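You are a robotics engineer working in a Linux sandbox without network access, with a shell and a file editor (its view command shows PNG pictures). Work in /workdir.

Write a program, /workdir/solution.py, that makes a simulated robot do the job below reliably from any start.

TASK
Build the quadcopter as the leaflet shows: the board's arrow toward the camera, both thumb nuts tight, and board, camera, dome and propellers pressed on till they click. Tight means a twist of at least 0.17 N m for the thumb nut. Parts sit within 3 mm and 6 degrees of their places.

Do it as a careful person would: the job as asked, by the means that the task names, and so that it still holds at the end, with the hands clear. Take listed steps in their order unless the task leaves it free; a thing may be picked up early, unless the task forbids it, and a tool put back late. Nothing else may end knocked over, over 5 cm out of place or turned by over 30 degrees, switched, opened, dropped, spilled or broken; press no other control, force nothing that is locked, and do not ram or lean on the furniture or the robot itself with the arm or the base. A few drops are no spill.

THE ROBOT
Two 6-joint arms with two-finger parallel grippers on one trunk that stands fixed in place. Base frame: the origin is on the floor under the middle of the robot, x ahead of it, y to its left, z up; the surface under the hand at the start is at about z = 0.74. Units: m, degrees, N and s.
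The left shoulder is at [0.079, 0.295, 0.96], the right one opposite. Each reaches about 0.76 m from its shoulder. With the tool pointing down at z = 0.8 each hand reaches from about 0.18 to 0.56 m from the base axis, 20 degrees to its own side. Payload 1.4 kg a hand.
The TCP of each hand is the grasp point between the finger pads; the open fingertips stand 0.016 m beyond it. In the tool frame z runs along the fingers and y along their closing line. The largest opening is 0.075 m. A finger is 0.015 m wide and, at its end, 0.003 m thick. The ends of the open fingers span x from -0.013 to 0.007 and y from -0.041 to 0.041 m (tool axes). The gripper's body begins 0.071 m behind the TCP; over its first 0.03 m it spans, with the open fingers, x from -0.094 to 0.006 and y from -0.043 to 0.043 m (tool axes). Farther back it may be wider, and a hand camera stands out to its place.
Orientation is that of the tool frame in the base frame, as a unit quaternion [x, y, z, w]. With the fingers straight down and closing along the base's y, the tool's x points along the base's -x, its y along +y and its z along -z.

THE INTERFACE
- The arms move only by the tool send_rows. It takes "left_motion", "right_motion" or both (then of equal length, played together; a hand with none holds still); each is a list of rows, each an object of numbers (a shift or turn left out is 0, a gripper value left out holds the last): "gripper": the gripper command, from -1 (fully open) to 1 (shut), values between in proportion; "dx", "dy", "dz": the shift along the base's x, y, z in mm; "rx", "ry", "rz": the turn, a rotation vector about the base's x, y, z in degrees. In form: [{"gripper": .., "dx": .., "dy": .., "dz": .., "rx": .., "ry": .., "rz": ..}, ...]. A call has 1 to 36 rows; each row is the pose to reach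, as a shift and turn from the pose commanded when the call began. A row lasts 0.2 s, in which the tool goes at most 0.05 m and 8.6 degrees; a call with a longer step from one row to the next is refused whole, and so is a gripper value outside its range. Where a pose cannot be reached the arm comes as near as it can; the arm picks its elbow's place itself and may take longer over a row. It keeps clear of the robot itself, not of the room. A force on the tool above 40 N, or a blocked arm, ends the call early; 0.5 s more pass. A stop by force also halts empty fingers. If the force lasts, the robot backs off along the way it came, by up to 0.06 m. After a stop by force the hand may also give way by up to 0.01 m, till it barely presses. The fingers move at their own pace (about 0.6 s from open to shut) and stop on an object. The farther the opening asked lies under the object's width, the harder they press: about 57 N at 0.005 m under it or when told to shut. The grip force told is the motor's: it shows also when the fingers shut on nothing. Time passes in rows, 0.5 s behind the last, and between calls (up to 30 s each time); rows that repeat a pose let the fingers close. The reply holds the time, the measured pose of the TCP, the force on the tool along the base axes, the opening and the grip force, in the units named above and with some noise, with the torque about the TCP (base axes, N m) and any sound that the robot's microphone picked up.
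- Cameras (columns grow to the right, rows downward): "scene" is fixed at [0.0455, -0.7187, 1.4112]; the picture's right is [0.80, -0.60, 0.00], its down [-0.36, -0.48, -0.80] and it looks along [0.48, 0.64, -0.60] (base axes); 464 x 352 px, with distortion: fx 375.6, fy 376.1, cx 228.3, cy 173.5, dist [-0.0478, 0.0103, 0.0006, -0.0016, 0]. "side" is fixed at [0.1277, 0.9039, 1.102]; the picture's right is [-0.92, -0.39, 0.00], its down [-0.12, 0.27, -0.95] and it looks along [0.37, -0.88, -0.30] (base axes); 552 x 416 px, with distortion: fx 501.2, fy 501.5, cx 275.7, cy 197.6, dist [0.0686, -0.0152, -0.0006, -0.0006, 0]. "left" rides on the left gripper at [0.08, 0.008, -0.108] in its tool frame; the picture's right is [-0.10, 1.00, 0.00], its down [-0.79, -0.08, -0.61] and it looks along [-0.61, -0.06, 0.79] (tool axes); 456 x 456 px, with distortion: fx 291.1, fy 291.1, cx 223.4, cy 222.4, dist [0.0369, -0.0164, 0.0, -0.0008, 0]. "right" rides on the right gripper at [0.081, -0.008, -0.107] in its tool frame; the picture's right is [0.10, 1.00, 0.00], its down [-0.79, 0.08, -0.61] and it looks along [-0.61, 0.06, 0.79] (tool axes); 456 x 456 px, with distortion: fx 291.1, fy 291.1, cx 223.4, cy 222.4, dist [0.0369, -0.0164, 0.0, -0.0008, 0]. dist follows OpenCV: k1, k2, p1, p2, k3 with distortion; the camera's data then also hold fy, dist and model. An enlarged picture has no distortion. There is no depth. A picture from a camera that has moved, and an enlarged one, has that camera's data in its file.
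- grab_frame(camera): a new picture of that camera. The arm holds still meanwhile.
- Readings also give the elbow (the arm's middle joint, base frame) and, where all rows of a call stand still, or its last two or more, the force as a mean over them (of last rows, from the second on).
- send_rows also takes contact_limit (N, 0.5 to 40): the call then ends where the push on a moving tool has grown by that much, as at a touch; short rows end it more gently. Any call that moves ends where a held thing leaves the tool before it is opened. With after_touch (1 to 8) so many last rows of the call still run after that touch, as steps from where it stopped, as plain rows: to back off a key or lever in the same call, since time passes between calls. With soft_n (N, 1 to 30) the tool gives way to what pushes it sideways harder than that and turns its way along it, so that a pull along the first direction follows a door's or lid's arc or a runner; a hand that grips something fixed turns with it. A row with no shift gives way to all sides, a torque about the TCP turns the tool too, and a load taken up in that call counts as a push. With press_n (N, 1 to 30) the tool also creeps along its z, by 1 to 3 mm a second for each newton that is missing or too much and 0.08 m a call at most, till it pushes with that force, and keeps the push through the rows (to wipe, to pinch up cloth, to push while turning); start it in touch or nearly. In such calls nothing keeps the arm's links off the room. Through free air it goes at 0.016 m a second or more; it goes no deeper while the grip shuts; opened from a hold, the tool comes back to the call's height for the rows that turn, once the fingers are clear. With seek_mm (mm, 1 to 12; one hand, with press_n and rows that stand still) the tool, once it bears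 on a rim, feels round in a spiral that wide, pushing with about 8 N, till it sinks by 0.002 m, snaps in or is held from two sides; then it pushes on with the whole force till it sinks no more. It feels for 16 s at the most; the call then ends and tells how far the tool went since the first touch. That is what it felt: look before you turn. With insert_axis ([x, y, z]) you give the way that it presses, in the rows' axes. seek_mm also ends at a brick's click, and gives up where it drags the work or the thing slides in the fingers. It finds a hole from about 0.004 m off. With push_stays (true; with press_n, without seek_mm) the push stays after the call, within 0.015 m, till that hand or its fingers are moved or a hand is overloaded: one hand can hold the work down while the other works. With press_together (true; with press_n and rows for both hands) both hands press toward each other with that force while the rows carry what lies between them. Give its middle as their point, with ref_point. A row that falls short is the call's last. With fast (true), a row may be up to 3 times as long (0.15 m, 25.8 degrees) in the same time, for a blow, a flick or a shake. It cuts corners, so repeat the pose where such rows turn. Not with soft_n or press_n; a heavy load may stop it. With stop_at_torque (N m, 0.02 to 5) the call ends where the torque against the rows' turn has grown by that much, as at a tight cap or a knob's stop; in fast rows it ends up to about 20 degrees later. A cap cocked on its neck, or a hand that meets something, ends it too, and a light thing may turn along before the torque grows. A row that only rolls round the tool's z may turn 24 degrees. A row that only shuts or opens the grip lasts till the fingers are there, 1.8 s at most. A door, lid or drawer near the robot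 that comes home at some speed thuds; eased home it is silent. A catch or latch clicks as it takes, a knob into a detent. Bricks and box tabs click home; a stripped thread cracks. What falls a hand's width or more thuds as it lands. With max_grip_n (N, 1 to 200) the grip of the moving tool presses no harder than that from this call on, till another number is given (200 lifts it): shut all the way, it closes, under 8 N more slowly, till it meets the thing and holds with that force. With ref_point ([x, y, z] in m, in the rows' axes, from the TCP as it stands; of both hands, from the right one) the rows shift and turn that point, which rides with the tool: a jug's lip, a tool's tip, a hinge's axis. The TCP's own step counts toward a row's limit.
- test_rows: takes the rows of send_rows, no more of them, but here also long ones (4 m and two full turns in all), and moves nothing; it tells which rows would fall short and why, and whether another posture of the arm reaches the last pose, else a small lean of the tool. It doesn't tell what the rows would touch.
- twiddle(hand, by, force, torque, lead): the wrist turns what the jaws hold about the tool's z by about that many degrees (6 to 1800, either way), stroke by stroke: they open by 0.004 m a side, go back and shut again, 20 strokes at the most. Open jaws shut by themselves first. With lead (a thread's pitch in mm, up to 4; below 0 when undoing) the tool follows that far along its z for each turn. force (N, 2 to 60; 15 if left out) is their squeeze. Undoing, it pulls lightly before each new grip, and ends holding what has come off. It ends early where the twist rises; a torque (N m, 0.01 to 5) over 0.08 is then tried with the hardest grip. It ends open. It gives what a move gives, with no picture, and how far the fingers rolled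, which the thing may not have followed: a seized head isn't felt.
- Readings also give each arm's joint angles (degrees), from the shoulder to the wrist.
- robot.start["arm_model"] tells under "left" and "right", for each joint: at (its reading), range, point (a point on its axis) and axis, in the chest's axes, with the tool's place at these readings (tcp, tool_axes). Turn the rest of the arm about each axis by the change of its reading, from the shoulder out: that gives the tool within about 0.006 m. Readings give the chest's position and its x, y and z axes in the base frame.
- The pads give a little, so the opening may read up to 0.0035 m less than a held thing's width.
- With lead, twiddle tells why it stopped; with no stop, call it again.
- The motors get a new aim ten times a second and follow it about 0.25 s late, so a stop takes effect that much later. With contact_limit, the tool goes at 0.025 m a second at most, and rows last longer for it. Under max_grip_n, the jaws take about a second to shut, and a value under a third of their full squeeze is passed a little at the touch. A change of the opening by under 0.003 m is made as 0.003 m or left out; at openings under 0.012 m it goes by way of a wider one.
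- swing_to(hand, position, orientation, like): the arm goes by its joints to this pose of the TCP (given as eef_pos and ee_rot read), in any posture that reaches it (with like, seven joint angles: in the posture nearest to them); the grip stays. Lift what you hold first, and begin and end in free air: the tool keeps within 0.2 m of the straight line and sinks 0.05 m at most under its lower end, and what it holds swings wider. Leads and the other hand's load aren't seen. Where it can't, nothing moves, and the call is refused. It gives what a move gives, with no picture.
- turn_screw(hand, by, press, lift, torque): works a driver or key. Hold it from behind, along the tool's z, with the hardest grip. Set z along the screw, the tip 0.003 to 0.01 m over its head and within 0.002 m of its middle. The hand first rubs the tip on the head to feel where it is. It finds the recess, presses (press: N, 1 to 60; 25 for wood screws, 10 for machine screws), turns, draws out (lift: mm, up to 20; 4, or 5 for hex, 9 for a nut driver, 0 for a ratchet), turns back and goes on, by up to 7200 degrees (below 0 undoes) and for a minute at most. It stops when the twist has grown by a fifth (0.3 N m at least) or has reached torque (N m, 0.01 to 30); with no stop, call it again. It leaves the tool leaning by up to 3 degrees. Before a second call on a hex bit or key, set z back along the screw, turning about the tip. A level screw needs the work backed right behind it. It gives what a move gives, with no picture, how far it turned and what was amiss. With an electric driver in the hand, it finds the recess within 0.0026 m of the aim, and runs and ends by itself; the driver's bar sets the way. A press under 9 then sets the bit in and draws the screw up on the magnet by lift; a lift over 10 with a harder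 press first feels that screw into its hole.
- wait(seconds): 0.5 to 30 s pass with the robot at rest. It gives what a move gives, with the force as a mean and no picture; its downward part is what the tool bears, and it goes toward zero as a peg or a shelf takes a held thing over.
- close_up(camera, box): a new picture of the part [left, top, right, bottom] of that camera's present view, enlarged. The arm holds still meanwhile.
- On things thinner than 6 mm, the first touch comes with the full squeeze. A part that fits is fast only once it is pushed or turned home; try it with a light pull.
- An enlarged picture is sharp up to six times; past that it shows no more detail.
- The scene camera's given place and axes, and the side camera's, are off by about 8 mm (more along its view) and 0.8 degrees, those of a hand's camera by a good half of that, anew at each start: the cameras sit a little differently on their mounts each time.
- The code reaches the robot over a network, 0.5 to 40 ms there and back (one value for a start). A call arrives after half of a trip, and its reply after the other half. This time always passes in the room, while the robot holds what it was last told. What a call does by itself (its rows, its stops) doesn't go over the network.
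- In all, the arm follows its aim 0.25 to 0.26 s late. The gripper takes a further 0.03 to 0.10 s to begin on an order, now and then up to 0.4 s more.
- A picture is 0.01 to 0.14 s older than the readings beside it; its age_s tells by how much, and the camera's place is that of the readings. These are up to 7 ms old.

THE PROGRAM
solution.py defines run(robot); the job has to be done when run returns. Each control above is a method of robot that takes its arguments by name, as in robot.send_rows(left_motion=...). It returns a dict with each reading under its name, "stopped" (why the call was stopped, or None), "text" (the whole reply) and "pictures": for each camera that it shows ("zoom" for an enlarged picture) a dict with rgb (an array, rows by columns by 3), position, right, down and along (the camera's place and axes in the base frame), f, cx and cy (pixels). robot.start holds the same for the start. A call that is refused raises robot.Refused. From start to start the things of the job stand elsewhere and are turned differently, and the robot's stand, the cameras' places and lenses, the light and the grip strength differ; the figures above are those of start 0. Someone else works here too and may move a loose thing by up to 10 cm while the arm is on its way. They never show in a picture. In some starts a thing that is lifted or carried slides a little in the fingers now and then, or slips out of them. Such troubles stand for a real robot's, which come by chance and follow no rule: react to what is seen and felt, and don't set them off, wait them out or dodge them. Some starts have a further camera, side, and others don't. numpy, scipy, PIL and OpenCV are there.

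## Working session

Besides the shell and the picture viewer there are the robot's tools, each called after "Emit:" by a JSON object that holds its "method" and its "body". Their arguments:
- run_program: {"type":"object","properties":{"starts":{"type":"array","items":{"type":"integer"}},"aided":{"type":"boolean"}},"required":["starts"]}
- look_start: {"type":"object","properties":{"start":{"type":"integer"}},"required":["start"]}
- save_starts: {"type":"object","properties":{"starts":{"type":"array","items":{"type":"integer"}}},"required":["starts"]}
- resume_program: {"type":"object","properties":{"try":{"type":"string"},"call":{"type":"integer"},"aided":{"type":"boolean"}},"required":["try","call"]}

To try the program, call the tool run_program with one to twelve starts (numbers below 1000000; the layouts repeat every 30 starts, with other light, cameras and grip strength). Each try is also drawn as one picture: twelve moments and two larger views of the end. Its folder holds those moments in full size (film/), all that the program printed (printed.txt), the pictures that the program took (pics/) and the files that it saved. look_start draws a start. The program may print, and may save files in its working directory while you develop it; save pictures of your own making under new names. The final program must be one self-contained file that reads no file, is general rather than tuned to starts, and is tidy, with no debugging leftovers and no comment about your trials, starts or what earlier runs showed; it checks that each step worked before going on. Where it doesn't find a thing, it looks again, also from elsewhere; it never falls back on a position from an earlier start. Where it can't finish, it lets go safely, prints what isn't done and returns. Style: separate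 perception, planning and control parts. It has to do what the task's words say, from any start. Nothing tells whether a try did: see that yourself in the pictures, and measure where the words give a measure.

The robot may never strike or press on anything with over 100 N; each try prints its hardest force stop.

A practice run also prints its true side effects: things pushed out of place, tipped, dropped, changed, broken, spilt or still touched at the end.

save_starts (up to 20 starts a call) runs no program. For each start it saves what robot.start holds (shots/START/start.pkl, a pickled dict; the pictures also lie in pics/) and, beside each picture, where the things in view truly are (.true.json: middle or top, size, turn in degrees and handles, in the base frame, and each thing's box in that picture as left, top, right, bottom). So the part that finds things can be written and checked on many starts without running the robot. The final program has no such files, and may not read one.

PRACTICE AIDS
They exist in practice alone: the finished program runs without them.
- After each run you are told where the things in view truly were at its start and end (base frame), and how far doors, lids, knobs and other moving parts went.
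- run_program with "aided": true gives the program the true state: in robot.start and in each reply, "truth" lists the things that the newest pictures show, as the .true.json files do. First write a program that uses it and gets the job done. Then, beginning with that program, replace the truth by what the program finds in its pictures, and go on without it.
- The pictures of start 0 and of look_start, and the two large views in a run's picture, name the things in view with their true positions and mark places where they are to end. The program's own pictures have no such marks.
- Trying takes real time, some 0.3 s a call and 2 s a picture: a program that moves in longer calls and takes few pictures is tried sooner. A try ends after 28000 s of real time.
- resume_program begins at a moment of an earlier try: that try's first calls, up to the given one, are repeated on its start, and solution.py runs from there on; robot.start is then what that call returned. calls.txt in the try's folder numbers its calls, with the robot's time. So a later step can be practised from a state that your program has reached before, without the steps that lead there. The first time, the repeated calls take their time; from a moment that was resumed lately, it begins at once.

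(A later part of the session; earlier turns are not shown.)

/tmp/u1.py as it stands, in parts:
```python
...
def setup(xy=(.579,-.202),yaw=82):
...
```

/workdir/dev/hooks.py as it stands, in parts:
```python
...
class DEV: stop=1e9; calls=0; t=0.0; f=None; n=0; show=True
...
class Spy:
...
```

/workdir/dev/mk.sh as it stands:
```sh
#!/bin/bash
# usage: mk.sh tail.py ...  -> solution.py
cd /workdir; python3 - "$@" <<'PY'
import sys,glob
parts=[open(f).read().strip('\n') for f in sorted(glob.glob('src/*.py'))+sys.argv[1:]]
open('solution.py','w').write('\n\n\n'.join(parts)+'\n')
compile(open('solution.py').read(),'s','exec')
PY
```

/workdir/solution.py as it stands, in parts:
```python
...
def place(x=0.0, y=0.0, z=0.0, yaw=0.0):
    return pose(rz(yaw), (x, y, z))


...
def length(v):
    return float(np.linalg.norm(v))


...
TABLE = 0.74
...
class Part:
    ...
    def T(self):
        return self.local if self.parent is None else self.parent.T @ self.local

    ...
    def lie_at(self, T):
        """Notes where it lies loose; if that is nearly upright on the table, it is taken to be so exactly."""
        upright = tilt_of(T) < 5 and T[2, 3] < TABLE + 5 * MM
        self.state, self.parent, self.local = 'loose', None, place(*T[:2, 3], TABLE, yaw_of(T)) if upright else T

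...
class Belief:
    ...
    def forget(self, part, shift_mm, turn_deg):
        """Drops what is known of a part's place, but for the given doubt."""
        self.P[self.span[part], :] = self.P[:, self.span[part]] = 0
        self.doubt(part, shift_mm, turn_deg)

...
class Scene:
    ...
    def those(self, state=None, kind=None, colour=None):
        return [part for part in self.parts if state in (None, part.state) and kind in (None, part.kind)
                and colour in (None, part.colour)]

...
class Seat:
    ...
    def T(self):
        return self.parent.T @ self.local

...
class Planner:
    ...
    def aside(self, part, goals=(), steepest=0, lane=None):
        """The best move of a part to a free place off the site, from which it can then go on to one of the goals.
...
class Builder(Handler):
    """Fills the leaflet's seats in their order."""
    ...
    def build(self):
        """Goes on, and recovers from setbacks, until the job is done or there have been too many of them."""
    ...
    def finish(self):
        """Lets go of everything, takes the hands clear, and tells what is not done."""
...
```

```bash
cd /workdir && cat > /tmp/xr.py <<'PY'
def run(robot):
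    global MOST_SETBACKS
    MOST_SETBACKS=5
    b=Builder(Spy(robot)); sc=b.scene
    sc.hub.lie_at(place(.352,-.046,TABLE,-93)); sc.belief.forget(sc.hub,2,1)
    for step in b.steps[:6]:
        for s in step:
            if s.kind=='guard' and s.T[1,3]<-.046: continue
            p=sc.those('unseen',s.kind,s.colour)[0]; p.state,p.parent,p.local='mounted',s.parent,s.local; s.part,s.done=p,True
            sc.belief.forget(p,1,1)
    g=sc.those('unseen','guard')[1]; g.local=place(.58,-.21,TABLE); g.dropped=True
    b.steps=b.steps[:6]
    DEV.stop=DEV.calls+230
    with contextlib.suppress(Enough): b.build()
    b.finish()
PY
dev/mk.sh dev/hooks.py dev/xl.py /tmp/xr.py
cat > /tmp/u2.py <<'PY'
exec(open('/tmp/u1.py').read().split("if __name__")[0])
for xy in [(.579,-.202),(.5,-.28),(.33,-.3),(.58,.25),(.45,.25)]:
    out=[]
    for yaw in range(0,360,30):
        b,g=setup(xy,yaw)
        for p in b.scene.those('loose'):
            if p is not g and p.kind!='hub' and length(p.T[:2,3]-xy)<.13: p.state='unseen'
        m=b.planner.aside(g); out.append(f'{m.hand.name[0]}{m.cost:.0f}' if m else '-')
    print(xy,out,flush=True)
PY
(timeout 500 python3 /tmp/u2.py > /tmp/u2.txt 2>&1 &)
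```

```text
(no output)
```

Emit:
{"method": "resume_program", "body": {"try": "078_start347", "call": 1089}}

```text
start 347: the program crashed; ended at 1105 s after 0 calls; force stops 0; side effects: none; picture: runs/079_start347/film.png
truly, at the start (base frame, m): quadcopter hub middle [0.5, -0.015, 0.773], turned -90.0 degrees; motor arm middle [0.329, -0.239, 0.765], turned -151.0 degrees; rotor guard middle [0.62, -0.234, 0.754], turned -77.0 degrees; motor arm middle [0.397, 0.229, 0.765], turned 78.0 degrees; rotor guard middle [0.594, 0.221, 0.754], turned 87.0 degrees; motor arm middle [0.468, 0.22, 0.765], turned 91.0 degrees; rotor guard middle [0.609, 0.346, 0.754], turned 75.0 degrees; motor arm middle [0.466, -0.273, 0.765], turned 97.0 degrees; rotor guard middle [0.641, -0.379, 0.754], turned 128.0 degrees; top plate middle [0.49, -0.15, 0.748], turned 0.0 degrees; flight battery middle [0.536, 0.112, 0.755], turned 120.0 degrees; kit propeller middle [0.297, -0.019, 0.748], turned -103.0 degrees; kit propeller middle [0.46, 0.359, 0.748], turned 27.0 degrees; kit propeller middle [0.323, 0.291, 0.748], turned 88.0 degrees; kit propeller middle [0.372, -0.344, 0.748], turned 19.0 degrees; control board middle [0.309, 0.172, 0.745], turned -79.0 degrees
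truly, at the end (base frame, m): quadcopter hub middle [0.352, -0.046, 0.773], turned -93.0 degrees; motor arm middle [0.289, -0.103, 0.766], turned -138.0 degrees; rotor guard middle [0.593, -0.159, 0.75], turned 76.0 degrees; motor arm middle [0.294, 0.017, 0.766], turned 133.0 degrees; rotor guard middle [0.448, 0.042, 0.778], turned 43.0 degrees; motor arm middle [0.414, 0.012, 0.766], turned 43.0 degrees; rotor guard middle [0.263, 0.049, 0.778], turned 133.0 degrees; motor arm middle [0.409, -0.109, 0.766], turned -48.0 degrees; rotor guard middle [0.641, -0.379, 0.754], turned 128.0 degrees; top plate middle [0.351, -0.045, 0.772], turned -93.0 degrees; flight battery middle [0.536, 0.112, 0.755], turned 120.0 degrees; kit propeller middle [0.475, -0.381, 0.748], turned 179.0 degrees; kit propeller middle [0.46, 0.359, 0.748], turned 27.0 degrees; kit propeller middle [0.323, 0.291, 0.748], turned 88.0 degrees; kit propeller middle [0.372, -0.344, 0.748], turned 19.0 degrees; control board middle [0.352, -0.046, 0.756], turned -93.0 degrees
Traceback (most recent call last):
  File "solution.py", line 2909, in run
    b=Builder(Spy(robot)); sc=b.scene
  File "solution.py", line 2419, in __init__
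    super().__init__(robot)
    ~~~~~~~~~~~~~~~~^^^^^^^
  File "solution.py", line 2198, in __init__
    self.hands = [Hand(robot, name) for name in HANDS]
                  ~~~~^^^^^^^^^^^^^
  File "solution.py", line 2017, in __init__
    self.told_mount = inv(self.read) @ camera_pose(robot.start['pictures'][name])
                                                   ~~~~~~~~~~~~~~~~~~~~~~~^^^^^^
KeyError: 'left'
```

```bash
cd /workdir && cp solution.py /tmp/solution_resume079.py && cp /tmp/solution_077.py solution.py && cmp solution.py /tmp/solution_077.py && echo restored; cat /tmp/u2.txt; diff -r /tmp/src_077 src | grep -c '^[<>]'; pgrep -fa u2.py
```

```text
restored
(0.579, -0.202) ['-', 'r38', 'l31', 'r36', 'r29', 'r30', 'r29', 'r29', 'r30', 'r31', 'r32', 'r34']
(0.5, -0.28) ['r37', 'r36', 'r34', 'r30', 'r30', 'r29', 'r29', 'r29', 'r30', 'r30', 'r32', 'r36']
(0.33, -0.3) ['r34', 'r36', 'r29', 'r28', 'r31', 'r32', 'r32', 'r32', 'r31', 'r31', 'r31', 'r35']
(0.58, 0.25) ['-', 'l32', 'l30', 'l29', 'l29', 'l29', 'l29', 'l29', 'l29', 'l30', 'l35', 'l35']
(0.45, 0.25) ['l34', 'l33', 'l30', 'l28', 'l29', 'l28', 'l29', 'l29', 'l29', 'l30', 'l33', 'r37']
15
```

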